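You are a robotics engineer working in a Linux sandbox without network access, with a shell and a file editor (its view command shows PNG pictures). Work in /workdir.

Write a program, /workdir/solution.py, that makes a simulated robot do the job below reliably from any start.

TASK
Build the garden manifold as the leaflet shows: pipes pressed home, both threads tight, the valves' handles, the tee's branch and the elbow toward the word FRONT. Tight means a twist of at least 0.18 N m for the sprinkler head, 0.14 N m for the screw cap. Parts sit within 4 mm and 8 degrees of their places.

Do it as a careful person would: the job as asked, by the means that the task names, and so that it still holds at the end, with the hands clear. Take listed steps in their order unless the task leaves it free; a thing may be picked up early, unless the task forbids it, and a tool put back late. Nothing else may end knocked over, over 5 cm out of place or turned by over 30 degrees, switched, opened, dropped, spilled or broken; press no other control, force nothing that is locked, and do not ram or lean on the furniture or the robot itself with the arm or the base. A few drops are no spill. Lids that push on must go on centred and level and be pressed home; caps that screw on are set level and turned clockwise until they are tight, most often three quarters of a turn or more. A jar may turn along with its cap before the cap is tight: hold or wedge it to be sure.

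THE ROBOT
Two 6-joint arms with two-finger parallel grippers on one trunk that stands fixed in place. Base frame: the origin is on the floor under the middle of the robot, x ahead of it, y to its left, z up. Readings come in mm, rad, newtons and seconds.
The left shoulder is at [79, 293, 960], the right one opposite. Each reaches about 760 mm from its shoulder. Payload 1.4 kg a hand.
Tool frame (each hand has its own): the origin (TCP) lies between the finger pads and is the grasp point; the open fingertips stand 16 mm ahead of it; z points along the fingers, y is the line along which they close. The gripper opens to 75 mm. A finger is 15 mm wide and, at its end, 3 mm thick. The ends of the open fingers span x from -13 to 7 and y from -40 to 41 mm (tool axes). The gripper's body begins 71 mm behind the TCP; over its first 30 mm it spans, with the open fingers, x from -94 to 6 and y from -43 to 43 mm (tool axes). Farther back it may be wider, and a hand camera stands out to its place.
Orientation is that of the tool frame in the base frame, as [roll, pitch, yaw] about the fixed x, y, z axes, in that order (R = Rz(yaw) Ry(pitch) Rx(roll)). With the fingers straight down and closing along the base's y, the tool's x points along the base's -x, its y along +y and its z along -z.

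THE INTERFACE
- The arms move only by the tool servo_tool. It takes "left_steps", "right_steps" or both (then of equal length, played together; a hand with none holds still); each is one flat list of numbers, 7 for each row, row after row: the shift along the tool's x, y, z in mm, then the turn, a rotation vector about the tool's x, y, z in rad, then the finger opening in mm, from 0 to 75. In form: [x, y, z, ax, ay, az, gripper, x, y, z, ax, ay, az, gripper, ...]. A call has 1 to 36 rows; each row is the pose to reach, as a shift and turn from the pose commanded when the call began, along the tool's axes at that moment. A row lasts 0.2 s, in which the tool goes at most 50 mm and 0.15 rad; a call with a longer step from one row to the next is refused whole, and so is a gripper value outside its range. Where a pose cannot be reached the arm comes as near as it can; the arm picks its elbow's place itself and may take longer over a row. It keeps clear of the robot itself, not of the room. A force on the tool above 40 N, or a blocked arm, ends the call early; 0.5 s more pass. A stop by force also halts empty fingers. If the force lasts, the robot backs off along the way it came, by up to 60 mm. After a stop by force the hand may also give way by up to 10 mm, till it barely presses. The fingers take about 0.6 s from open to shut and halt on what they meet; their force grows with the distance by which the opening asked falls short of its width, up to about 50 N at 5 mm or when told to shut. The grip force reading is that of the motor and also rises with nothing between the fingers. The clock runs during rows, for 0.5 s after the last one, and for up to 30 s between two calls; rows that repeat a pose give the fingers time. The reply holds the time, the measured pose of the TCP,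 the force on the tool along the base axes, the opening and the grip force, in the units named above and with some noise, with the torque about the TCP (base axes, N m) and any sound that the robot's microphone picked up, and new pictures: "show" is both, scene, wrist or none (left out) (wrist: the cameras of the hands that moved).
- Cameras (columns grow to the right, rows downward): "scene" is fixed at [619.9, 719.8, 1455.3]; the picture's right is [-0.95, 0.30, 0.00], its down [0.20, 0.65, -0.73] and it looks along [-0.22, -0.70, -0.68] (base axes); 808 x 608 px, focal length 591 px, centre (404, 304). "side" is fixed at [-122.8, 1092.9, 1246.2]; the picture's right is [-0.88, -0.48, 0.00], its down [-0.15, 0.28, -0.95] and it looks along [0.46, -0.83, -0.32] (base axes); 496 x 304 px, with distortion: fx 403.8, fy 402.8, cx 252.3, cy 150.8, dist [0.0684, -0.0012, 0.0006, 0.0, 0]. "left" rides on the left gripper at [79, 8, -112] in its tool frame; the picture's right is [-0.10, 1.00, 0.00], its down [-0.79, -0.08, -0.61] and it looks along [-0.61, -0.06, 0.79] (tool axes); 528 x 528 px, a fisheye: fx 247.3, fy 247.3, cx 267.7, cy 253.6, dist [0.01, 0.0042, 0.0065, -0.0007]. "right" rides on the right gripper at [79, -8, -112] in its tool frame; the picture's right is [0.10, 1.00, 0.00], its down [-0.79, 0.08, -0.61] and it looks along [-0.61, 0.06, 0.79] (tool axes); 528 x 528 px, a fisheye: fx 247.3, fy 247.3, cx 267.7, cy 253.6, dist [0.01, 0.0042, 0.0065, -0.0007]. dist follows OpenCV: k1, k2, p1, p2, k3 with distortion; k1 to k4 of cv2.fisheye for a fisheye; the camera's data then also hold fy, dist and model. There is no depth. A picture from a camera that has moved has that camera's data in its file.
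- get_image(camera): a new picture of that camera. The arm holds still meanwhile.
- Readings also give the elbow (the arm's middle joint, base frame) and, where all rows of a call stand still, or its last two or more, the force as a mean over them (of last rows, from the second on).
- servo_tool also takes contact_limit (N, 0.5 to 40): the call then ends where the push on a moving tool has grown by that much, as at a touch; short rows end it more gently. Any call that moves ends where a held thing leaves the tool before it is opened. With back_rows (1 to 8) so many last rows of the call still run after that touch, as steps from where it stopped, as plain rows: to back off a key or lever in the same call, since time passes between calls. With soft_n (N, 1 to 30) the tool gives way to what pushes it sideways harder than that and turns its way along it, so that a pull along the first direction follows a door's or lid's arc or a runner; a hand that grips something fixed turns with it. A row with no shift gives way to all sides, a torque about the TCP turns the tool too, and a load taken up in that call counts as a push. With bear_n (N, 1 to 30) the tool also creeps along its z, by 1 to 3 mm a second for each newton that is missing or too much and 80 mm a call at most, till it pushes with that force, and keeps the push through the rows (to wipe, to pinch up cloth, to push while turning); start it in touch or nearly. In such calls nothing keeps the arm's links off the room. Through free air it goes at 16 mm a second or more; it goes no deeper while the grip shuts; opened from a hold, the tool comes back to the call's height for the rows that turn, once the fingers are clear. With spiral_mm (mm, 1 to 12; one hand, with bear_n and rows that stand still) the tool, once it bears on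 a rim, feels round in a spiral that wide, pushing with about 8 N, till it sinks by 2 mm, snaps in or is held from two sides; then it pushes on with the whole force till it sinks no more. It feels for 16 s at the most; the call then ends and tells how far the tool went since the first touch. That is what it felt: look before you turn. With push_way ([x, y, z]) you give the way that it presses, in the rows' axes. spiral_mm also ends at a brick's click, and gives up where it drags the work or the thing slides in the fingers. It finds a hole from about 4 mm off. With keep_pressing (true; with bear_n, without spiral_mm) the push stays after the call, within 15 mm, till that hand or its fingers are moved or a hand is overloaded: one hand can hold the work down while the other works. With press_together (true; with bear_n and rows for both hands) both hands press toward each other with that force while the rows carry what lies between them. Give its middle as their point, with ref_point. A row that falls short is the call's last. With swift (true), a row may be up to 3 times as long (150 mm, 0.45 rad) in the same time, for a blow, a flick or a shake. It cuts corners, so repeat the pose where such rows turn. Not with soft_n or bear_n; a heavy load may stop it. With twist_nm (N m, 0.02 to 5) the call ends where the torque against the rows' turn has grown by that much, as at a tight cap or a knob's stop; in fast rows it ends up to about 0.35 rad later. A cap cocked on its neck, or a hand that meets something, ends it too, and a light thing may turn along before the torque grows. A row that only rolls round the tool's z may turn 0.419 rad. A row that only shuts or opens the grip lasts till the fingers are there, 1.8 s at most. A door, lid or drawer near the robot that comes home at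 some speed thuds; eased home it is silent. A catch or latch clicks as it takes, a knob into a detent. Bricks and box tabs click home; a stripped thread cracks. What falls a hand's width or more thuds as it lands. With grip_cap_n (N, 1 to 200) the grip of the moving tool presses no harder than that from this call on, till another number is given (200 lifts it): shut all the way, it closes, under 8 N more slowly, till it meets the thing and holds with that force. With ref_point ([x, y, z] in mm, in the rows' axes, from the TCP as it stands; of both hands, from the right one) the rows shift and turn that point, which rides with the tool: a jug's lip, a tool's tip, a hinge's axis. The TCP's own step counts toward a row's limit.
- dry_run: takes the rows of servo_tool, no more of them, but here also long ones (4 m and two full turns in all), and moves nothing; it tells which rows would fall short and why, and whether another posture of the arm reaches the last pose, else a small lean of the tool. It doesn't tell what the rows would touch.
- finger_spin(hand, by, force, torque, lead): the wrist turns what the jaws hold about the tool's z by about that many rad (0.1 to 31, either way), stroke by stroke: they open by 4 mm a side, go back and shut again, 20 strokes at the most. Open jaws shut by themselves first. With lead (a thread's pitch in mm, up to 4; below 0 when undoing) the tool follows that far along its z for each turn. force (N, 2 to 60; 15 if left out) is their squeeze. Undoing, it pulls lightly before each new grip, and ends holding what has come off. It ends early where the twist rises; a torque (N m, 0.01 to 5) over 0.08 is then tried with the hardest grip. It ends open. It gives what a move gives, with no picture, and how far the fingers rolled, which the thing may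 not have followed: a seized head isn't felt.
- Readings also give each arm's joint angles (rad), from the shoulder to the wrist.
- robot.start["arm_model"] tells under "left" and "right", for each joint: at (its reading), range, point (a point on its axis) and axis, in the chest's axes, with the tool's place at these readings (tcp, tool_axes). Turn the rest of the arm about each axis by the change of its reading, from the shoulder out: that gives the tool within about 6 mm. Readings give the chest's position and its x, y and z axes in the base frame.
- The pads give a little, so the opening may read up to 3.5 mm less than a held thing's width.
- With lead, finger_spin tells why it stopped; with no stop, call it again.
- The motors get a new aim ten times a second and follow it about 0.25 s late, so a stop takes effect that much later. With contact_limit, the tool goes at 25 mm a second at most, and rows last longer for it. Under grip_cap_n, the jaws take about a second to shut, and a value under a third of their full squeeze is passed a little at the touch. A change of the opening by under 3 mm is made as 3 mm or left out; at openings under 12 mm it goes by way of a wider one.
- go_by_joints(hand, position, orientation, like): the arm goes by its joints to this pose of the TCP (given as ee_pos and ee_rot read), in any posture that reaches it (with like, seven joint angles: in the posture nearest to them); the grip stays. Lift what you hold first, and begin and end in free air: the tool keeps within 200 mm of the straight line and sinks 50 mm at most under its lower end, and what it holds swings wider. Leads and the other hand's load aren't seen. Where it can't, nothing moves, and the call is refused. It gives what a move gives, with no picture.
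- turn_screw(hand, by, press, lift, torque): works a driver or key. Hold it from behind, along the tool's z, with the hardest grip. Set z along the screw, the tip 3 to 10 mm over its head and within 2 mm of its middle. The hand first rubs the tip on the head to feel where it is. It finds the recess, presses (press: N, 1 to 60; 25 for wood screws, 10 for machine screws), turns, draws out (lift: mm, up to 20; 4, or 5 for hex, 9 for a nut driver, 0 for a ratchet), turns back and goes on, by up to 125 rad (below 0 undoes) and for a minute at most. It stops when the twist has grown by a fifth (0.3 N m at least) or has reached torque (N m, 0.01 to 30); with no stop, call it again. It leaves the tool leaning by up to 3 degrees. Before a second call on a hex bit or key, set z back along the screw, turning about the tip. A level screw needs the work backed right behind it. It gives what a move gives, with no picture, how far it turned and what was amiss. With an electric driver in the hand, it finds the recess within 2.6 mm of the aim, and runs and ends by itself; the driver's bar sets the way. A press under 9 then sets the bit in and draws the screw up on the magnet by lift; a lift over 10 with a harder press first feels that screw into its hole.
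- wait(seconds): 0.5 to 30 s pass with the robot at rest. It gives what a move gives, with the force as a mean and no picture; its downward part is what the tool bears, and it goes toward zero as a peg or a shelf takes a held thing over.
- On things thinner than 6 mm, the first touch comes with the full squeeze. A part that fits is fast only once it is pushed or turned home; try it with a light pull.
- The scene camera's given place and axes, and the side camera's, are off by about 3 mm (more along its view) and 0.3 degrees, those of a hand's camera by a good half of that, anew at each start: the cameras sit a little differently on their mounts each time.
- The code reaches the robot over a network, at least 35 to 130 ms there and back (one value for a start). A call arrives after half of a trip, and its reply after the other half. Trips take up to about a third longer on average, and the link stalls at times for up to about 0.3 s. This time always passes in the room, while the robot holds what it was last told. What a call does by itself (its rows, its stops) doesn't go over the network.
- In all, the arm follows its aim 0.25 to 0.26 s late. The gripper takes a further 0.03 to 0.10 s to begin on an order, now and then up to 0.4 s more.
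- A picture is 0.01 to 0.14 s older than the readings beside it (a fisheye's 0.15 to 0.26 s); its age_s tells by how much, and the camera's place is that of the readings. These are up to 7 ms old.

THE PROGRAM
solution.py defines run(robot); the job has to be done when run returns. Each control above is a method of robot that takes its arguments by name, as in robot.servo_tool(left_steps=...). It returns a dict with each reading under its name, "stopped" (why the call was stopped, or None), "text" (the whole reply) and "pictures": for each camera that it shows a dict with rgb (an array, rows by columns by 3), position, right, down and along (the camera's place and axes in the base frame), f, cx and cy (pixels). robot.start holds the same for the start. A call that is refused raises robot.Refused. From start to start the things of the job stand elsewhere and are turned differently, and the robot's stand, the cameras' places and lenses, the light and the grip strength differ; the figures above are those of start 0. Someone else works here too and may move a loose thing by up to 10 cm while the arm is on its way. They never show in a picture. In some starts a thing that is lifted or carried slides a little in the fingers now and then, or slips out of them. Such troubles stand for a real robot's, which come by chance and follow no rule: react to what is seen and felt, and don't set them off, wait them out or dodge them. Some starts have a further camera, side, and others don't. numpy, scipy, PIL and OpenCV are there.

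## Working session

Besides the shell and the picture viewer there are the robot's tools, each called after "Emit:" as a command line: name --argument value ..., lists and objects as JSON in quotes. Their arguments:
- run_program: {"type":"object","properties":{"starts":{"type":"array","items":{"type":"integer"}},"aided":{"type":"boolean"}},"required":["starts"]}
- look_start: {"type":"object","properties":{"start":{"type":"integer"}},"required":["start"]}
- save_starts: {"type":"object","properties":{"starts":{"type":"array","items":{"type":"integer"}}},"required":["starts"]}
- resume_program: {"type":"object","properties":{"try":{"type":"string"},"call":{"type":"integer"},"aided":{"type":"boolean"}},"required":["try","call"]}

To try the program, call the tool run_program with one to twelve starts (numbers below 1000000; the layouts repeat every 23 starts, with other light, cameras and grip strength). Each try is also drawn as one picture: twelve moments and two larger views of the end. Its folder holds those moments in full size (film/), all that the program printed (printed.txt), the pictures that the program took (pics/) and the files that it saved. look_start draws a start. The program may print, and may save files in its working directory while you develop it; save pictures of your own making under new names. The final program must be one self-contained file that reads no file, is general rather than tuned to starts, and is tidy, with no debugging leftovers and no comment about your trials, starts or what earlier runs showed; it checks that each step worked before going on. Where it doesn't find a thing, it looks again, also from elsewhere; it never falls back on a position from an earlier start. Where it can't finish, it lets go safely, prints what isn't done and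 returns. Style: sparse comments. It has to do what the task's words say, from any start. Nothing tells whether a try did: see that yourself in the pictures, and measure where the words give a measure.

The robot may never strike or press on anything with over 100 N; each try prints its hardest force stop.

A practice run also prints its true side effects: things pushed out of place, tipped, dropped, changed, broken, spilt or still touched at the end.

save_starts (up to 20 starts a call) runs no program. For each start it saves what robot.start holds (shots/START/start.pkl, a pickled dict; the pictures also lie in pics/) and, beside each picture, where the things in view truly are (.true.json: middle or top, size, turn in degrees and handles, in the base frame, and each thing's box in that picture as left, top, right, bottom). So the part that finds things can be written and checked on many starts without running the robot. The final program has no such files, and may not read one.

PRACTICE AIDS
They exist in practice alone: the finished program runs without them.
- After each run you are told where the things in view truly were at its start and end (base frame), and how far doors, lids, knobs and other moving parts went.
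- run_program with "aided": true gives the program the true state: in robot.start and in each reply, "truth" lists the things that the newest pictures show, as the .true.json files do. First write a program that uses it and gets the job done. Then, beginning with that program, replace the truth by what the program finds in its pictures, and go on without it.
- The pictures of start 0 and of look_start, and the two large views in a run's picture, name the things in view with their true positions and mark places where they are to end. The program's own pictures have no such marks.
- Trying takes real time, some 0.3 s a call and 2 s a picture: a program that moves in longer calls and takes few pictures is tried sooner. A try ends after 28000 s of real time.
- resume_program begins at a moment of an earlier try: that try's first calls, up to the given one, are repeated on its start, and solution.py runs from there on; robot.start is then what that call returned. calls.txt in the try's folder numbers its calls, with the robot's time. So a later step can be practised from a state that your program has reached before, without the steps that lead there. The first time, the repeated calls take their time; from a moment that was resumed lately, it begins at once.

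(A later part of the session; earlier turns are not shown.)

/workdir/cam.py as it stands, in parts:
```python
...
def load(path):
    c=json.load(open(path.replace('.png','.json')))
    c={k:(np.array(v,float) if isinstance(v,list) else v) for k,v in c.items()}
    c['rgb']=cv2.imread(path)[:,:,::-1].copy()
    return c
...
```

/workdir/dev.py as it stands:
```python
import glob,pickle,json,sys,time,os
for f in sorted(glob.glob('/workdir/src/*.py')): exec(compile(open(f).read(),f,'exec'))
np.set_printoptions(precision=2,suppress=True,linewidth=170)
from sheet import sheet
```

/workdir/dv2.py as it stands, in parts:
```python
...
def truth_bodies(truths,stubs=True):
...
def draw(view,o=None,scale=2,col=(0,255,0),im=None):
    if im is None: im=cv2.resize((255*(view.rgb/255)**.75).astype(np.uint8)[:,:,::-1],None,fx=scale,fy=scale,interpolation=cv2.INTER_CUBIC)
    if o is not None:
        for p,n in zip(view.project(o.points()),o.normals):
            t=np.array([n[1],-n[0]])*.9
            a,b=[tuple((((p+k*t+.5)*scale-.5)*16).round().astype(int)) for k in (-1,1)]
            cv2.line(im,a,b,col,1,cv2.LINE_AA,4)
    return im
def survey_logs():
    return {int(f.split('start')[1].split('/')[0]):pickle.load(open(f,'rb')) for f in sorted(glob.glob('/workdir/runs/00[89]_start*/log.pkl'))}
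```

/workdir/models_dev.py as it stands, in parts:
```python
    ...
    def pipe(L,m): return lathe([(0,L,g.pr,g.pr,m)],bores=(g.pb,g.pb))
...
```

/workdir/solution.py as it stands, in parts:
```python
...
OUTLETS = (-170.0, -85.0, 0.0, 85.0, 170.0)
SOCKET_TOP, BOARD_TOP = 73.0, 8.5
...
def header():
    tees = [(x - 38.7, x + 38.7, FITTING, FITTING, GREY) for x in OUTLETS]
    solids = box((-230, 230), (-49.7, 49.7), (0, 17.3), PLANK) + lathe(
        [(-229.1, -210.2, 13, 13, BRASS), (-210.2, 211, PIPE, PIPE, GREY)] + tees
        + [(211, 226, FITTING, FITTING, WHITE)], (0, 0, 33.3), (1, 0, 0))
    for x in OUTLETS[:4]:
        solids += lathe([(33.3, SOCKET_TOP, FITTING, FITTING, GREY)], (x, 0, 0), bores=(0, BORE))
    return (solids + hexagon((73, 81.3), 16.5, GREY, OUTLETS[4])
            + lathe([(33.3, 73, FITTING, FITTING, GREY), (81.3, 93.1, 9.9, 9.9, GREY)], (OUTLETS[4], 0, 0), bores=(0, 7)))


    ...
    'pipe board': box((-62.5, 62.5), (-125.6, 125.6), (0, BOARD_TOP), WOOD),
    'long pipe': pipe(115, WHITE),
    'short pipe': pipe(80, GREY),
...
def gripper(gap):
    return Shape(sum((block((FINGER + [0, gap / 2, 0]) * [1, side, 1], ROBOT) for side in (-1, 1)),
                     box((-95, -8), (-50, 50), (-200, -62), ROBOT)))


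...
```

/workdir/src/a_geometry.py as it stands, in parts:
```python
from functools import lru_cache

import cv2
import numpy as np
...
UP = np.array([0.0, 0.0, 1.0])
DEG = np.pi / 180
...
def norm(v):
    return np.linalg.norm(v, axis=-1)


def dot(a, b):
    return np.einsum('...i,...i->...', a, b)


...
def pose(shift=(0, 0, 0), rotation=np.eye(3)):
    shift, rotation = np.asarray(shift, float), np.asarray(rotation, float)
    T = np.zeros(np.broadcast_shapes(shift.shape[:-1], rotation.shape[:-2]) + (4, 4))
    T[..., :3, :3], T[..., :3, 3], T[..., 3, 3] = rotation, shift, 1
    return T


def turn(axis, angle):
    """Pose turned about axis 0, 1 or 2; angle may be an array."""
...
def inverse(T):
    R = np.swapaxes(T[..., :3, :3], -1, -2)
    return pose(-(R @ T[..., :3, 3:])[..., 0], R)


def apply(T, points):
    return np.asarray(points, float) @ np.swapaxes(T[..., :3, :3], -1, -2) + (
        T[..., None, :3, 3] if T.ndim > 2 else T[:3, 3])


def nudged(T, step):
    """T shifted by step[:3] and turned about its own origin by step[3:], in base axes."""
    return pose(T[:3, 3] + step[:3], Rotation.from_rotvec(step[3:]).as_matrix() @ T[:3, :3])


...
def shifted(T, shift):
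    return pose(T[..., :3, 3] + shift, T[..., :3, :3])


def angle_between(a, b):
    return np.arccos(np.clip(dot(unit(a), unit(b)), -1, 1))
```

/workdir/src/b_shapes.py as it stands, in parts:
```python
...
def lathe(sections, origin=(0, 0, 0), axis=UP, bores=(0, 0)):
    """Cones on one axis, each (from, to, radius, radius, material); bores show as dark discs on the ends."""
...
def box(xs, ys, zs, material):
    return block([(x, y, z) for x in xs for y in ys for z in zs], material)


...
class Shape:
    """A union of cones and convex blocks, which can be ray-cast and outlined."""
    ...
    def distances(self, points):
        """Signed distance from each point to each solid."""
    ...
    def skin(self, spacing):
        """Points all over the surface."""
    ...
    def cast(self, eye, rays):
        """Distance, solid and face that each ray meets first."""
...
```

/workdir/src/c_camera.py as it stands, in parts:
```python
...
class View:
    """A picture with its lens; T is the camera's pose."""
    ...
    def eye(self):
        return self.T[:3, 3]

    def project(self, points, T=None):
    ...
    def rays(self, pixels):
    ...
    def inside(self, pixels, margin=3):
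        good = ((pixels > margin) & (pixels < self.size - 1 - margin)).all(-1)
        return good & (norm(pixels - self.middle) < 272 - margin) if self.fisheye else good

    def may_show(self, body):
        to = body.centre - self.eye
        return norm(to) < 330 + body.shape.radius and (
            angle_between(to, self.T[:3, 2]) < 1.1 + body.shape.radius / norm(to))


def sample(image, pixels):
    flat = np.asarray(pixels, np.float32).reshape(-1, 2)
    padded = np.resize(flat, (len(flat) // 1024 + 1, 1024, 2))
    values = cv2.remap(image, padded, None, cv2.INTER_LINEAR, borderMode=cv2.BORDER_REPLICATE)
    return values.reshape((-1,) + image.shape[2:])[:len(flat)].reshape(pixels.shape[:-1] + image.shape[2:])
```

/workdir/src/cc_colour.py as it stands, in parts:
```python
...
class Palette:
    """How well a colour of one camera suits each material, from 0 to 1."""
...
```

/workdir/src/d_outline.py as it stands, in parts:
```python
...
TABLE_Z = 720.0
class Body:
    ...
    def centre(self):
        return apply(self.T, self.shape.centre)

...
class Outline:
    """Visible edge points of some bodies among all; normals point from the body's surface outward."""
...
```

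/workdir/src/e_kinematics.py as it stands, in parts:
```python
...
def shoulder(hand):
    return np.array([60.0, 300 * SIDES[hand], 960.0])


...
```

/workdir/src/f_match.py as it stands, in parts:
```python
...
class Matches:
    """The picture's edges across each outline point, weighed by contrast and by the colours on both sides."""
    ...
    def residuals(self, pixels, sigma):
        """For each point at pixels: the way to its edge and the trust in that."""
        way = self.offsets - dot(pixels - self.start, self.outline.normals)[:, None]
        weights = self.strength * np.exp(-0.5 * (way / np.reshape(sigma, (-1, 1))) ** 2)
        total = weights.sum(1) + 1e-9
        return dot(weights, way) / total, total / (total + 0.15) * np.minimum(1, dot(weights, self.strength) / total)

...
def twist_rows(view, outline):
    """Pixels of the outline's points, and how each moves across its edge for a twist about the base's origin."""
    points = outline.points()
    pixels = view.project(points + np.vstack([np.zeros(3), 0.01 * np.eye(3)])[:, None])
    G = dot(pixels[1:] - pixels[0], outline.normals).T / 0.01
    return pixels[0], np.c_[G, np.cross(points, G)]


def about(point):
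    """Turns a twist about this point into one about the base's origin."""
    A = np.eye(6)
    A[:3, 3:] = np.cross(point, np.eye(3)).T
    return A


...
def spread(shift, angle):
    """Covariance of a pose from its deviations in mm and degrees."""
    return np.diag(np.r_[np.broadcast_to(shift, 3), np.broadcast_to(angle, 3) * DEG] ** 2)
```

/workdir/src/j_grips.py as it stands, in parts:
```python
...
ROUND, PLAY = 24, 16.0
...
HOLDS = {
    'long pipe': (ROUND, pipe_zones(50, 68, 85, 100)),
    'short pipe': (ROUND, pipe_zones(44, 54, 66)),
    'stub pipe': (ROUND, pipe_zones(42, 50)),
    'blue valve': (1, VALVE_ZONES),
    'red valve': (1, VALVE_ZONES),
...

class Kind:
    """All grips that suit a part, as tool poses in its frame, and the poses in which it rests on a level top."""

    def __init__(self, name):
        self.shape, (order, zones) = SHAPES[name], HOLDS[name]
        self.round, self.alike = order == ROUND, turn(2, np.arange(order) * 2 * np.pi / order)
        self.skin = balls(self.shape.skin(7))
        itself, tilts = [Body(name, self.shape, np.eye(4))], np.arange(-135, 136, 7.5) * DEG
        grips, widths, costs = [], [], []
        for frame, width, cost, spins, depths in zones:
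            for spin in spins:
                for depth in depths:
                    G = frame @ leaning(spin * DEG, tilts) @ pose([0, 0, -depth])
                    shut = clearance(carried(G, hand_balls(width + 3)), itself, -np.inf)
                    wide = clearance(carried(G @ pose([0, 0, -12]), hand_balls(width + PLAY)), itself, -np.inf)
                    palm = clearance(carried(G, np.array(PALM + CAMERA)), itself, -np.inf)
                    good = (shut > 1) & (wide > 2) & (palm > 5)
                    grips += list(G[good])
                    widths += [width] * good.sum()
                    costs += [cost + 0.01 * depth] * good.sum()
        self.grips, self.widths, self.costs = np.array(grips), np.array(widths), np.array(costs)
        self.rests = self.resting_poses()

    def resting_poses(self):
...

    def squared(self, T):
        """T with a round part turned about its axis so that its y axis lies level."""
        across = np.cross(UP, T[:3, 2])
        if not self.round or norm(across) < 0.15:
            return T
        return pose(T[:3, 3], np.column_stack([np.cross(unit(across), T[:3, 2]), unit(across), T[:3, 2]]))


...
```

View /workdir/v/a.png

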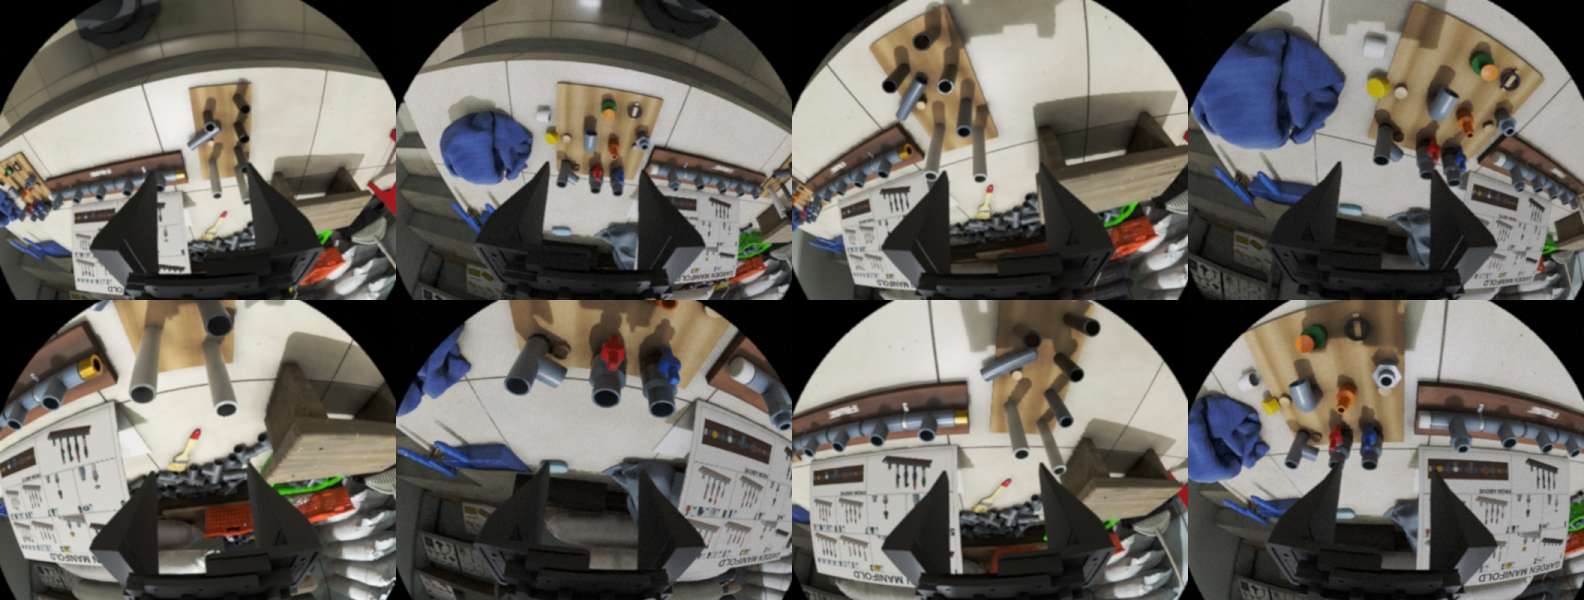

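```bash
cd /workdir; cat > t1.py <<'E'
from dv2 import *
for n in HOLDS:
    t=time.time(); k=kind_of(n); print(n,len(k.grips),'%.1fs'%(time.time()-t),[(tuple(np.round(-T[2,:3],2).tolist()),round(float(apply(T,k.shape.skin(3).mean(0))[2]),1)) for T in k.rests])
L=survey_logs()
for s in sorted(L,key=lambda s:s%23):
    B=truth_bodies([l['truth'] for l in L[s]]); H=[b for b in B if b.name=='header'][0]; w=[b for b in B if b.name=='washer'][0]
    o=apply(H.T,[[x,0,0] for x in OUTLETS])[:,:2]; d=lambda h,p:np.round(norm(p-shoulder(h)[:2])).astype(int)
    print(s%23,'L',d('left',o),'R',d('right',o),'washer',d('left',w.T[:2,3]),[(b.name[:5],b.t['tilt'],b.t['centre'][2]) for b in B if b.t and b.t['tilt']>5])
E
python t1.py
```

```text
long pipe 141 0.0s [((-0.0, -0.0, -1.0), 56.7), ((1.0, -0.0, -0.0), 10.7), ((0.0, -0.0, 1.0), 58.3)]
short pipe 111 0.0s [((-0.0, -0.0, -1.0), 40.0), ((1.0, -0.0, -0.0), 10.7), ((0.0, -0.0, 1.0), 40.0)]
stub pipe 74 0.0s [((-0.0, -0.0, -1.0), 31.0), ((1.0, -0.0, -0.0), 10.7), ((0.0, -0.0, 1.0), 31.0)]
blue valve 342 0.4s [((-0.0, -0.0, -1.0), 38.2), ((-0.97, -0.26, 0.05), 17.3), ((0.97, -0.26, 0.05), 17.5), ((0.78, -0.48, -0.4), 25.3), ((-0.76, -0.48, -0.44), 25.8), ((-0.0, -1.0, -0.0), 28.2), ((0.73, -0.39, 0.56), 30.8), ((-0.0, -0.59, -0.81), 34.9), ((-0.56, -0.4, 0.73), 35.4), ((0.0, -0.0, 1.0), 39.8)]
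red valve 342 0.4s [((-0.0, -0.0, -1.0), 38.2), ((-0.97, -0.26, 0.05), 17.3), ((0.97, -0.26, 0.05), 17.5), ((0.78, -0.48, -0.4), 25.3), ((-0.76, -0.48, -0.44), 25.8), ((-0.0, -1.0, -0.0), 28.2), ((0.73, -0.39, 0.56), 30.8), ((-0.0, -0.59, -0.81), 34.9), ((-0.56, -0.4, 0.73), 35.4), ((0.0, -0.0, 1.0), 39.8)]
tee 704 0.2s [((-0.0, -0.0, -1.0), 39.0), ((1.0, -0.0, 0.0), 13.4), ((-1.0, -0.0, 0.0), 13.4), ((0.91, 0.42, 0.0), 16.4), ((-0.88, 0.47, 0.0), 16.8), ((0.69, 0.72, 0.0), 18.6), ((-0.65, 0.76, 0.0), 18.9), ((0.39, 0.92, 0.0), 20.1), ((-0.34, 0.94, 0.0), 20.2), ((0.03, 1.0, 0.0), 20.7), ((0.93, -0.26, -0.26), 21.2), ((0.93, -0.26, 0.27), 21.4), ((-0.84, -0.39, -0.39), 24.7), ((-0.83, -0.39, 0.4), 24.9), ((-0.0, -1.0, -0.0), 32.4), ((0.0, -0.0, 1.0), 39.1)]
elbow 276 0.1s [((-0.0, -0.0, -1.0), 30.1), ((-1.0, 0.0, -0.0), 13.3), ((1.0, 0.0, -0.0), 13.4), ((0.93, -0.26, -0.26), 18.1), ((0.74, 0.48, 0.47), 19.2), ((-0.68, 0.51, 0.52), 19.5), ((-0.72, 0.67, 0.15), 19.8), ((-0.84, -0.39, -0.39), 19.8), ((-0.43, 0.23, 0.87), 21.3), ((-0.12, 0.7, 0.7), 21.5), ((-0.43, 0.87, 0.23), 21.6), ((0.13, 0.26, 0.96), 22.1), ((-0.05, 0.96, 0.26), 22.5), ((-0.0, -1.0, -0.0), 29.5)]
adaptor 198 0.1s [((-0.0, -0.0, -1.0), 23.7), ((-0.5, 0.86, -0.09), 15.4), ((-0.77, 0.61, -0.18), 17.2), ((-0.46, 0.8, 0.39), 17.7), ((-0.68, 0.55, 0.49), 19.4), ((0.0, -0.0, 1.0), 22.7)]
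hose tail 74 0.0s [((-0.0, -0.0, -1.0), 23.4), ((1.0, -0.0, -0.0), 13.3), ((0.0, -0.0, 1.0), 31.7)]
sprinkler head 74 0.0s [((-0.0, -0.0, -1.0), 17.8), ((0.98, -0.0, 0.19), 15.6), ((0.29, -0.0, 0.96), 26.4)]
screw cap 74 0.0s [((-0.0, -0.0, -1.0), 9.1), ((0.0, -0.0, 1.0), 9.9), ((1.0, -0.0, -0.0), 15.6)]
stop end 74 0.0s [((-0.0, -0.0, -1.0), 13.3), ((1.0, -0.0, -0.0), 13.4), ((0.29, -0.0, 0.96), 15.7)]
washer 74 0.0s [((-0.0, -0.0, -1.0), 1.5), ((0.0, -0.0, 1.0), 1.5), ((1.0, -0.0, -0.0), 15.5)]
0 L [511 531 563 606 657] R [723 664 612 568 535] washer 666 [('stop ', 89, 733.0), ('short', 90, 740.0), ('screw', 29, 736.0)]
1 L [460 471 497 535 583] R [701 632 569 511 462] washer 639 [('short', 90, 740.0), ('sprin', 101, 744.0)]
2 L [468 512 565 625 691] R [556 500 453 419 400] washer 755 [('stop ', 90, 733.0), ('sprin', 101, 744.0)]
3 L [480 504 540 586 641] R [669 607 552 505 469] washer 684 [('adapt', 112, 738.0), ('elbow', 15, 755.0), ('short', 90, 740.0)]
4 L [482 501 534 577 628] R [707 646 590 542 504] washer 666 [('stop ', 90, 733.0)]
5 L [655 575 497 421 350] R [417 414 428 458 501] washer 708 [('short', 90, 740.0), ('screw', 35, 737.0)]
6 L [388 437 496 562 633] R [549 490 440 402 380] washer 708 [('adapt', 90, 736.0), ('sprin', 101, 744.0), ('screw', 29, 736.0)]
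7 L [381 392 421 464 517] R [703 633 568 508 456] washer 571 [('stop ', 90, 733.0), ('stub ', 90, 740.0)]
8 L [464 467 486 517 560] R [746 677 611 551 499] washer 597 [('screw', 31, 736.0)]
9 L [478 510 553 606 665] R [623 564 512 470 440] washer 729 [('stop ', 90, 734.0)]
10 L [490 526 572 626 687] R [630 575 528 492 469] washer 729 [('short', 90, 740.0)]
10 L [490 526 572 626 687] R [630 575 528 492 469] washer 729 [('short', 90, 740.0)]
11 L [522 552 592 641 697] R [695 642 597 561 536] washer 708 [('short', 90, 740.0), ('sprin', 101, 744.0)]
12 L [447 477 520 572 632] R [591 525 467 417 379] washer 708 [('stop ', 180, 735.0), ('short', 90, 740.0)]
13 L [471 483 510 549 597] R [740 677 618 567 524] washer 596 [('screw', 24, 735.0)]
14 L [490 526 572 626 687] R [630 575 528 492 469] washer 729 []
15 L [551 473 398 328 266] R [440 456 486 528 580] washer 617 [('short', 90, 740.0)]
16 L [524 550 587 633 687] R [700 645 597 557 529] washer 708 [('elbow', 90, 742.0), ('short', 90, 740.0)]
17 L [381 433 494 562 634] R [547 490 442 406 386] washer 705 [('screw', 30, 736.0)]
18 L [493 520 558 605 661] R [683 625 575 533 502] washer 708 [('screw', 31, 736.0), ('stub ', 90, 740.0)]
19 L [432 487 550 618 690] R [534 484 445 420 411] washer 755 [('stop ', 89, 733.0), ('screw', 23, 735.0)]
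20 L [447 480 524 578 639] R [645 587 536 494 465] washer 684 [('sprin', 101, 744.0)]
21 L [410 460 519 584 654] R [565 511 466 434 416] washer 708 [('stop ', 90, 733.0), ('short', 90, 740.0)]
22 L [446 485 535 592 656] R [639 585 540 505 483] washer 684 [('screw', 22, 735.0)]
```

```bash
cd /workdir; python - <<'E'
s=open('src/j_grips.py').read()
a=s.index("class Kind:"); 
s=s[:a]+'''# how a part may come to lie (lean, and turn about its axis): steady ways, in which it may be set down, and others
STANDING, LYING, UPSIDE_DOWN = (0, 0), (90, 0), (180, 0)
VALVE_RESTS = [STANDING, (93, 15), (93, 165)], [UPSIDE_DOWN, (90, -90)]
RESTS = {
    'long pipe': ([STANDING, LYING], []),
    'short pipe': ([STANDING, LYING], []),
    'stub pipe': ([STANDING, LYING], []),
    'blue valve': VALVE_RESTS,
    'red valve': VALVE_RESTS,
    'tee': ([STANDING, LYING, (90, 180)], [UPSIDE_DOWN]),
    'elbow': ([LYING, (90, 180)], [STANDING, (15, 90), (90, 90)]),
    'adaptor': ([STANDING, (85, 0)], [(112, 0), UPSIDE_DOWN]),
    'hose tail': ([STANDING, LYING], [(104, 0), UPSIDE_DOWN]),
    'sprinkler head': ([STANDING, (101, 0)], [(25, 0), (163, 0)]),
    'screw cap': ([STANDING, LYING], [(28, 0), (152, 0), UPSIDE_DOWN]),
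    'stop end': ([STANDING, LYING], [(25, 0), UPSIDE_DOWN]),
    'washer': ([STANDING], [(20, 0)]),
}


def resting(name, ways):
    """The part's poses on a level top at height 0, with its middle over the origin."""
    shape, poses = SHAPES[name], []
    for lean, spin in ways:
        T = turn(1, lean * DEG) @ turn(2, spin * DEG)
        poses.append(shifted(T, -np.r_[apply(T, shape.centre)[:2], apply(T, shape.points)[:, 2].min()]))
    return np.array(poses)


'''+s[a:]
a=s.index("        self.rests = self.resting_poses()"); b=s.index("    def squared")
s=s[:a]+"\n"+s[b:]
s=s.replace('"""All grips that suit a part, as tool poses in its frame, and the poses in which it rests on a level top."""','"""All grips that suit a part, as tool poses in its frame."""')
open('src/j_grips.py','w').write(s)

s=open('src/bb_parts.py').read()
s=s.replace('''    solids = box((-230, 230), (-49.7, 49.7), (0, 17.3), PLANK) + lathe(''','''    solids = box(*SLABS['header'][0], PLANK) + lathe(''')
a=s.index("def board("); b=s.index("    'long pipe': pipe(115")
s=s[:a]+'''def board(name, pegs, radius, height):
    return sum([box(*slab, WOOD) for slab in SLABS[name]]
               + [lathe([(BOARD_TOP, BOARD_TOP + height, radius, radius, WOOD)], (x, y, 0)) for x, y in pegs], [])


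SLABS = {'header': [((-230, 230), (-49.7, 49.7), (0, 17.3))],
         'fittings board': [((-110, 110), (-124.9, 124.9), (0, BOARD_TOP)),
                            ((-58.5, -50.5), (-107.7, -68.7), (BOARD_TOP, 16.6))],
         'pipe board': [((-62.5, 62.5), (-125.6, 125.6), (0, BOARD_TOP))]}
FITTING_PEGS = [(x, 86.9) for x in (-54.5, 0.5, 55.5)] + [(x, 3.9) for x in (-82.5, -27.5, 27.5, 82.5)]
PIPE_PEGS = [(-32, 94), (32, 61), (-32, 31), (32, -2), (-32, -32), (32, -65), (-32, -95)]
SHAPES = {name: Shape(solids) for name, solids in {
    'header': header(),
    'fittings board': board('fittings board', FITTING_PEGS, 10, 12),
    'pipe board': board('pipe board', PIPE_PEGS, 8, 16),
'''+s[b:]
open('src/bb_parts.py','w').write(s)
E
cat > src/k_find.py <<'E'


# ---------------------------------------------------------------- finding things

BACKDROP = (WOOD, PLANK, UNKNOWN)
WAYS = 16


class Clues:
    """A picture's edges at half size, by their direction and by the material within; known things are left blank."""

    def __init__(self, view, known, slack):
        self.view, self.slack, self.made = view, slack, {}
        image = cv2.GaussianBlur(np.log(view.rgb + 25), (0, 0), 0.8)
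        gx, gy = cv2.Sobel(image, cv2.CV_32F, 1, 0) / 8, cv2.Sobel(image, cv2.CV_32F, 0, 1) / 8
        xx, xy, yy = dot(gx, gx), dot(gx, gy), dot(gy, gy)
        self.angles = np.arange(WAYS) * 2 * np.pi / WAYS
        self.edges = [np.maximum(np.cos(2 * a) * (xx - yy) + np.sin(2 * a) * 2 * xy, 0).astype(np.float32) ** 2
                      / ((xx + yy + 1e-9) * (xx + yy + 0.04 ** 2)) for a in self.angles[:WAYS // 2]]
        grid = np.stack(np.meshgrid(*(np.arange(0, n, 2.0) for n in view.size)), -1)
        material = cast(known + view.hands, view.eye, view.rays(grid.reshape(-1, 2)))[3].reshape(grid.shape[:2])
        self.clear = view.inside(grid) & np.isin(material, BACKDROP)
        self.colours = view.palette.index(view.rgb)

    def suits(self, material):
        return self.view.palette.table[:, material][self.colours]

    def patches(self, materials):
        """Where the colours suit one of the materials and an edge is near."""
        suits = cv2.blur(np.max([self.suits(m) for m in materials], 0) ** 0.5, (5, 5))
        return (suits * cv2.dilate(np.max(self.edges, 0), np.ones((21, 21))))[::2, ::2]

    def maps(self, material):
        if material not in self.made:
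            suits, size = self.suits(material), 2 * self.slack + 1
            within, beyond, maps = 0.08 + 0.92 * suits ** 0.4, 0.3 + 0.7 * (1 - 0.8 * suits) ** 0.5, []
            for k, angle in enumerate(self.angles):
                step = np.round(2.3 * np.array([np.sin(angle), np.cos(angle)])).astype(int)
                edges = self.edges[k % len(self.edges)] * np.roll(within, step, (0, 1)) * np.roll(beyond, -step, (0, 1))
                maps.append(cv2.blur(cv2.dilate(edges, np.ones((size, size))), (size, size))[::2, ::2])
            self.made[material] = (np.array(maps, np.float32) - 0.3) * self.clear
        return self.made[material]


class Templates:
    """A thing's outline from all sides, as points, normals, materials and length."""
    COUNT, POINTS = 240, 56

    def __init__(self, name):
        self.shape, self.made = SHAPES[name], {}
        self.materials = sorted(set(self.shape.material))
        k = np.arange(self.COUNT) + 0.5
        self.sides = turn(2, 2.39996 * k) @ turn(1, np.arccos(1 - 2 * k / self.COUNT))
        self.view = View(dict(right=(1, 0, 0), down=(0, -1, 0), along=-UP, position=3000 * UP, f=300, cx=400, cy=400,
                              rgb=np.zeros((800, 800, 3))))

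    def make(self, side):
        if side not in self.made:
            view, distance = self.view, max(220, 2 * self.shape.radius)
            body = Body('', self.shape, pose(view.eye - distance * UP) @ inverse(self.sides[side]) @ pose(-self.shape.centre))
            outline = Outline(view, [body], [body], 2.0)
            run = np.cumsum(outline.length)
            k = np.searchsorted(run, (np.arange(self.POINTS) + 0.5) / self.POINTS * run[-1])
            self.made[side] = np.c_[outline.local[k], outline.normals[k] @ [[1, 0, 0], [0, -1, 0]] @ body.T[:3, :3],
                                    np.searchsorted(self.materials, outline.inner[k]), np.full(len(k), run[-1])]
        return self.made[side]

    def scores(self, clues, poses, shifts):
        """How well each pose, moved by each of its shifts, matches the picture's edges."""
        view, maps = clues.view, np.stack([clues.maps(m) for m in self.materials])
        eyes = apply(inverse(poses), view.eye[None])[:, 0] - self.shape.centre
        rows = np.array([self.make(side) for side in (eyes @ self.sides[:, :3, 2].T).argmax(1)])
        points = apply(poses, rows[..., :3])
        pixels = view.project(points)
        slopes = np.stack([view.project(points + axis) - pixels for axis in np.eye(3)], -1)
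        normals = (slopes @ (rows[..., 3:6] @ np.swapaxes(poses[:, :3, :3], 1, 2))[..., None])[..., 0]
        way = np.round(np.arctan2(normals[..., 1], normals[..., 0]) * WAYS / (2 * np.pi)).astype(int) % WAYS
        index = (rows[..., 6].astype(int) * WAYS + way)[..., None].astype(np.int32)
        for axis, size in ((1, maps.shape[2]), (0, maps.shape[3])):
            place = np.float32(slopes[:, :, axis] / 2) @ np.float32(np.swapaxes(shifts, 1, 2))
            index = index * size + np.clip(place + np.float32(pixels[..., axis, None] / 2 + 0.5), 0, size - 1).astype(np.int32)
        return maps.ravel()[index].mean(1) * np.sqrt(rows[:, :1, 7])


templates_of = lru_cache(None)(Templates)


def top_height(points, known):
    """Height of the table or board under each point."""
    height = np.full(points.shape[:-1], TABLE_Z)
    for body in known:
        for (x0, x1), (y0, y1), (_, z) in SLABS.get(body.name, ()):
            x, y = np.moveaxis((points[..., :2] - body.T[:2, 3]) @ body.T[:2, :2], -1, 0)
            height[(x > x0) & (x < x1) & (y > y0) & (y < y1)] = TABLE_Z + z
    return height


def guesses(name, clues, known, area, count):
    """The best matching poses of a thing that rests within the area (two corners), found tile by tile."""
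    templates, shape, big = templates_of(name), SHAPES[name], name in SLABS
    step, poses = 8.0 if big else 3.0, []
    for T in resting(name, [STANDING] if big else sum(RESTS[name], [])):
        order = 1 if big or abs(T[2, 2]) < 0.99 else HOLDS[name][0]
        turns = 1 if order == ROUND else int(2 * np.pi / order * norm(apply(T, shape.points)[:, :2]).max() / (2 * step)) + 1
        poses += list(turn(2, np.arange(turns) * 2 * np.pi / order / turns) @ T)
    poses = np.array(poses)
    if name.endswith('board'):
        poses = poses[poses[:, 0, 1] > 0]
    points = apply(poses, shape.points[::3])
    feet = np.take_along_axis(points, np.argsort(points[..., 2] + np.arange(points.shape[1]) % 8, 1)[:, :20, None], 1)
    size = 8 if big else 14
    tile = step * (np.stack(np.meshgrid(range(size), range(size), [(size - 1) / 2]), -1).reshape(-1, 3) - (size - 1) / 2)
    patches, found = [c.patches(templates.materials) for c in clues], []
    for x, y in product(*(np.arange(low + step * size / 2, high + step * size / 2, step * size) for low, high in zip(*area))):
        places, seen, votes = tile + [x, y, TABLE_Z], [], 0
        for c, patch in zip(clues, patches):
            pixels = c.view.project(places + np.unique(np.round(apply(poses, shape.centre[None])[:, 0, 2] / 8 + 0.5))[:, None, None] * 8 * UP) / 2
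            clear = sample(np.float32(c.clear), pixels)
            if big or (clear.max() > 0.5 and norm(c.view.eye - places[0]) < 380):
                seen.append(c)
                votes = votes + clear * (sample(patch, pixels) - 0.25)
        if not seen or (not big and np.max(votes) <= 0):
            continue
        height = top_height(places, [] if big else known)
        around = top_height(2.5 * tile + [x, y, TABLE_Z], [] if big else known)
        lift = np.zeros((len(poses), 1)) + height
        if np.ptp(around) > 0:
            lift = (top_height(places[:, None] + feet[:, None], known) - feet[:, None, :, 2]).max(-1)
        shifts = tile + (lift - TABLE_Z)[..., None] * UP
        scores = sum(templates.scores(c, shifted(poses, [x, y, TABLE_Z]), shifts) for c in seen) / np.sqrt(len(seen))
        best = scores.argmax(1)
        found += [(scores[k, best[k]], shifted(poses[k], shifts[k, best[k]] + [x, y, TABLE_Z]))
                  for k in np.argsort(-scores.max(1))[:40]]
    chosen = []
    for score, T in sorted(found, key=lambda f: -f[0]):
        near = [U for _, U in chosen if norm(apply(T, shape.centre) - apply(U, shape.centre)) < 5 * step]
        if len(chosen) < count and len(near) < 4 and all(likeness(name, T, U) < np.cos(25 * DEG) for U in near):
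            chosen.append((score, T))
    return chosen


def likeness(name, T, U):
    """Cosine of the angle by which two poses of a thing look different."""
    axis = T[:3, 2] @ U[:3, 2]
    if name in SLABS or HOLDS[name][0] == 1:
        return min(axis, T[:3, 1] @ U[:3, 1])
    return abs(axis) if name in REVERSIBLE else axis


def refine(body, views, known, covariance):
    """Fits the body's pose to the edges in the pictures; covariance is that of its first guess, about its middle."""
    frame = pose(body.centre) @ pose(rotation=body.T[:3, :3])
    local, step, A = inverse(frame) @ body.T, np.zeros(6), about(body.centre)
    for sigma in (5.0, 3.0, 1.8, 1.1)[body.name not in SLABS:]:
        outlines = [(view, Outline(view, [body], [body] + known + view.hands)) for view in views]
        matches = [Matches(view, outline, np.ceil(2 * sigma)) for view, outline in outlines if len(outline.owner)]
        for _ in range(3):
            H = np.linalg.inv(covariance)
            g = -H @ step
            for match in matches:
                pixels, rows = twist_rows(match.view, match.outline)
                way, trust = match.residuals(pixels, sigma)
                J, weights = rows @ A, trust * match.outline.length / 3 / sigma ** 2
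                H, g = H + J.T @ (J * weights[:, None]), g + J.T @ (weights * way)
            step = step + np.linalg.solve(H, g)
            body.T = nudged(frame, step) @ local


def evidence(body, views, known):
    """How much the pictures speak for the body, by its outline and by the colour of each of its materials."""
    total = 0.0
    for view in views:
        among = [body] + known + view.hands
        outline = Outline(view, [body], among)
        if not len(outline.owner):
            continue
        support, length = Matches(view, outline, 2).support(body)
        total += (support - 0.2) * length
        step = 2.0 + 2 * (body.name in SLABS)
        grid = np.stack(np.meshgrid(*map(np.arange, outline.pixels.min(0), outline.pixels.max(0), [step] * 2)), -1)
        grid = grid[view.inside(grid)]
        _, owner, _, material = cast(among, view.eye, view.rays(grid))
        suits = view.palette.suits(sample(view.rgb, grid), material) ** 0.3
        for m in set(material[owner == 0]) - {HOLE}:
            own = suits[(owner == 0) & (material == m)]
            total += 3 * step * np.sqrt(len(own)) * (own.mean() - 0.7)
    return total


def overlap(body, other):
    """How deep the body reaches into the other; pegs, on which parts stand, don't count."""
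    if norm(body.centre - other.centre) > body.shape.radius + other.shape.radius or other.name.endswith('board'):
        return 0.0
    return -other.shape.distances(apply(inverse(other.T) @ body.T, body.shape.points)).min()


def find(names, views, known, area, doubt=spread((3, 3, 2), (8, 8, 10))):
    """Looks for things of these names (one for each entry) and returns those found, each with its evidence."""
    known, wanted, found, candidates = list(known), list(names), [], []
    clues = [Clues(view, known, 5 if names[0] in SLABS else 2) for view in views]
    for name in dict.fromkeys(names):
        for _, T in guesses(name, clues, known, area, 8 + 4 * names.count(name)):
            body = Body(name, SHAPES[name], T)
            near = [view for view in views if view.may_show(body)]
            refine(body, near, known, doubt)
            candidates.append([evidence(body, near, known), body, near, 0])
    while candidates and wanted:
        candidates.sort(key=lambda c: c[0])
        score, body, near, checked = candidates.pop()
        if body.name not in wanted or any(overlap(body, other) > 5 for other in known):
            continue
        if checked < len(found):
            candidates.append([evidence(body, near, known), body, near, len(found)])
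        else:
            found.append((body, score))
            known.append(body)
            wanted.remove(body.name)
    return found
E
python - <<'E'
s=open('/workdir/src/a_geometry.py').read()
s=s.replace("from functools import lru_cache\n","from functools import lru_cache\nfrom itertools import product\n")
open('/workdir/src/a_geometry.py','w').write(s)
s=open('/workdir/src/j_grips.py').read()
s=s.replace("# how a part may come to lie","REVERSIBLE = ('long pipe', 'short pipe', 'stub pipe', 'washer')\n# how a part may come to lie")
open('/workdir/src/j_grips.py','w').write(s)
E
cat > t2.py <<'E'
from dv2 import *
L=survey_logs(); R=pickle.load(open('reg.pkl','rb'))
FIT=['blue valve','red valve','tee','elbow','adaptor','hose tail','sprinkler head','screw cap','stop end','washer']; PIP=['long pipe']*2+['short pipe']*2+['stub pipe']*3
def views(s,idx):
    V=[]; pal=None
    for i in idx:
        l=L[s][i]; v=View(l['pic']); v.T=R[s,i][0]; v.hands=[Body('hand',gripper(75),R[s,i][1])]; v.palette=pal=pal or Palette(v); V.append(v)
    return V
def test(s,side,show=False):
    B=truth_bodies([l['truth'] for l in L[s]]); known=[b for b in B if b.name in SLABS]
    bd=[b for b in known if b.name==('fittings board' if side else 'pipe board')][0]
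    V=views(s,[side,2+side,4+side,6+side]); c=bd.T[:2,3]; t=time.time()
    F=find(FIT if side else PIP,V,known,(c-[190,190],c+[190,220])); out=[]
    for b,e in F:
        T=[u for u in B if u.name==b.name]; u=min(T,key=lambda u:norm(u.centre-b.centre)); d=norm(u.centre-b.centre); tilt=np.degrees(np.arccos(b.T[2,2])); tt=u.t['tilt'] if u.t else 0
        if b.name in REVERSIBLE: tilt=min(tilt,180-tilt)
        dy=np.degrees(angle_between(b.T[:3,1],u.T[:3,1])) if HOLDS[b.name][0]==1 and tt<6 else 0
        bad=d>4 or abs(tilt-tt)>8 or dy>10
        out.append('%s %d'%(b.name[:5],e)+(' [d%.0f t%.0f/%d y%.0f]'%(d,tilt,tt,dy) if bad else ''))
    print(s,s%23,'%.0fs'%(time.time()-t),'; '.join(out),flush=True)
    if show:
        A=[b for b,e in F]; cv2.imwrite('v/a.png',np.vstack([np.hstack([draw(v,Outline(v,A,A+known+v.hands))[:640,130:930] for v in V[k:k+2]]) for k in (0,2)]))
if __name__=='__main__':
    for s in (sorted(L) if sys.argv[1]=='all' else map(int,sys.argv[1].split(','))):
        for side in map(int,sys.argv[2]): test(s,side,len(sys.argv)>3)
E
python t2.py 46 01 show
```

```text
46 0 9s long  257; long  239; short 152; short 108; stub  104; stub  98; stub  92
46 0 43s blue  426; tee 388; red v 380; sprin 231; hose  118; washe 95; elbow 79; stop  61 [d295 t34/89 y0]; screw 50; adapt 5
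```

View /workdir/v/a.png

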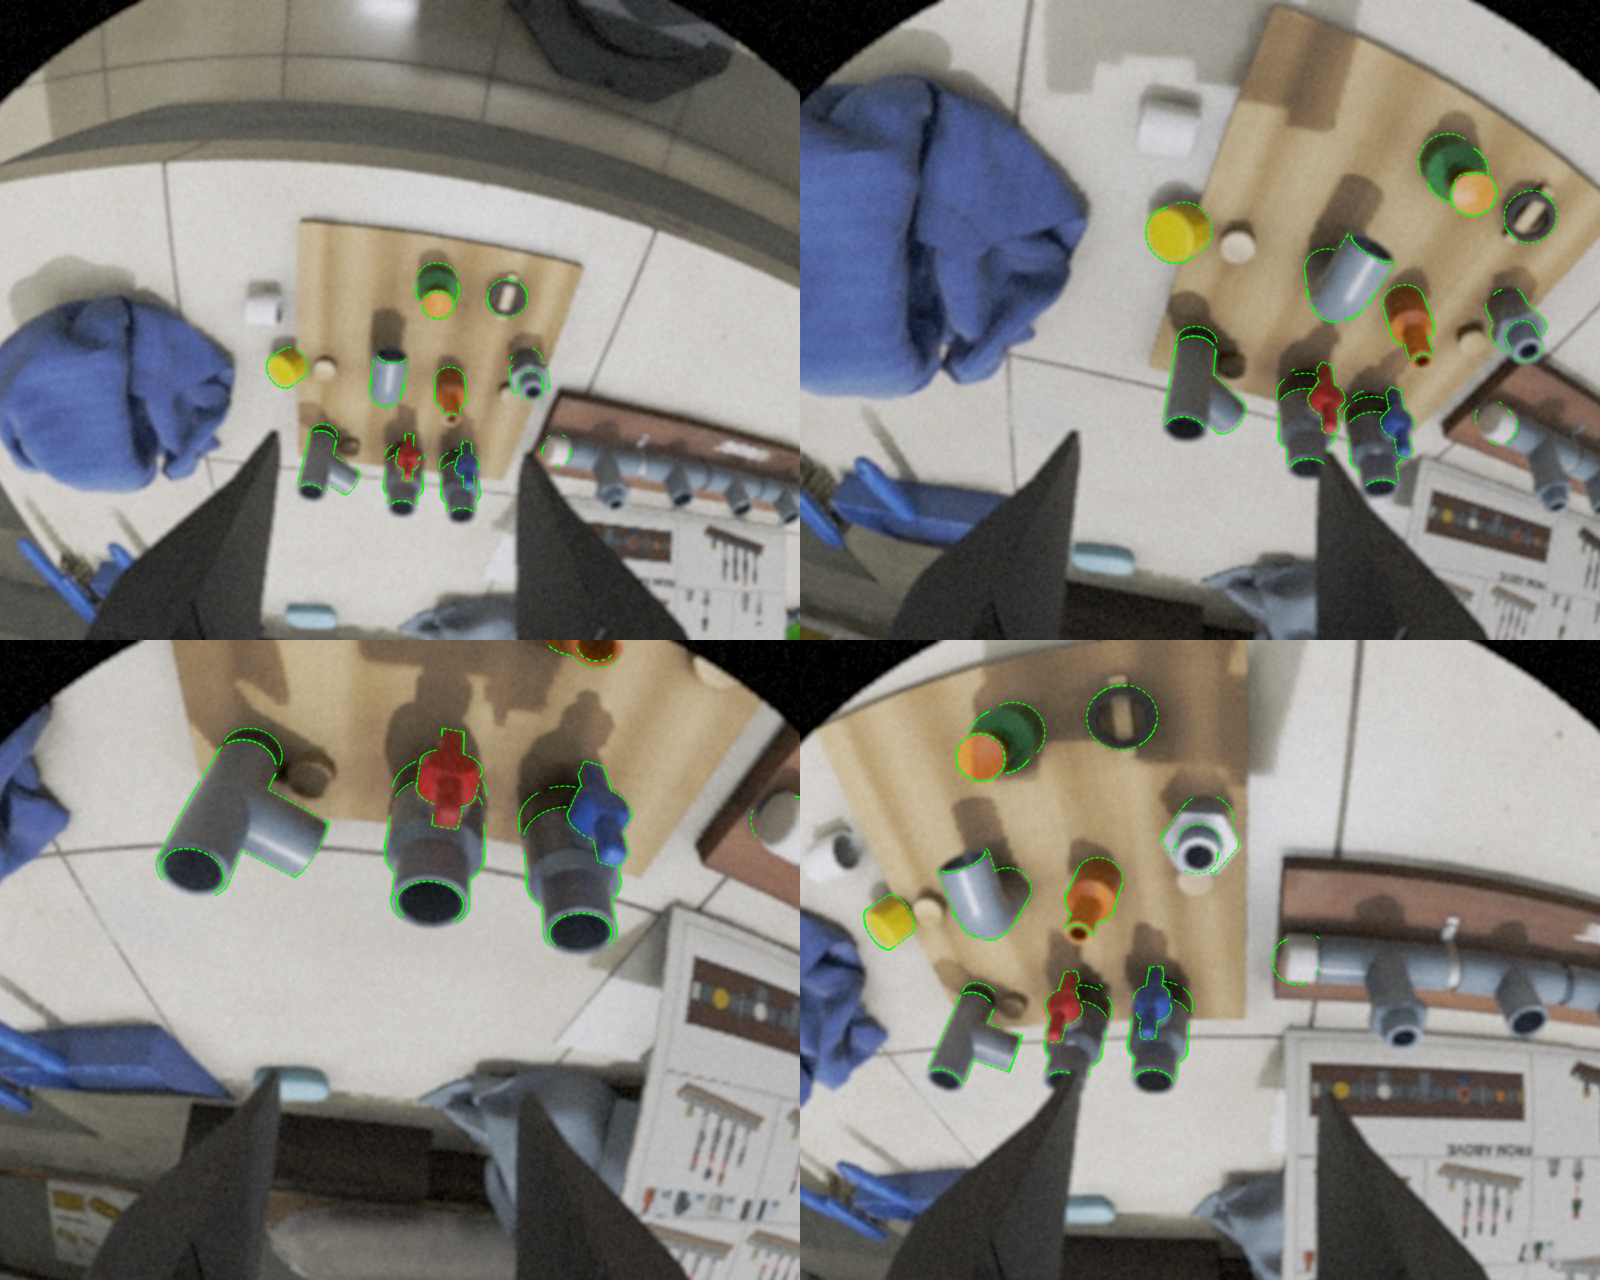

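```bash
cd /workdir; cat > t3.py <<'E'
from t2 import *
def crops(name,pairs,local=None,half=26,z=4,outline=False):
    ims=[]
    for s,i in pairs:
        B=truth_bodies([l['truth'] for l in L[s]]); b=[b for b in B if b.name==name][0]; v=views(s,[i])[0]
        c=b.centre if local is None else apply(b.T,local); p=v.project(c); k=150/norm(c-v.eye)*1.6
        im=cv2.warpAffine(draw(v,scale=1),np.array([[k/z,0,p[0]-half*k],[0,k/z,p[1]-half*k]]),(2*half*z,2*half*z),flags=cv2.INTER_CUBIC|cv2.WARP_INVERSE_MAP); ims.append(im)
    return np.hstack(ims)
if __name__=='__main__':
    cv2.imwrite('v/a.png',np.vstack([crops('adaptor',[(46,7),(47,7),(49,7),(52,7),(50,9),(55,7),(60,7)],half=34,z=3),crops('header',[(46,11),(47,11),(48,11),(49,9),(50,11),(55,11),(60,11)],(170,0,75),half=34,z=3),
     crops('stop end',[(46,3),(48,3),(50,3),(53,3),(55,3),(58,3),(65,3)],half=34,z=3),crops('stop end',[(46,7),(48,7),(50,7),(53,7),(55,7),(58,7),(60,3)],half=34,z=3)]))
E
python t3.py
```

```text
(no output)
```

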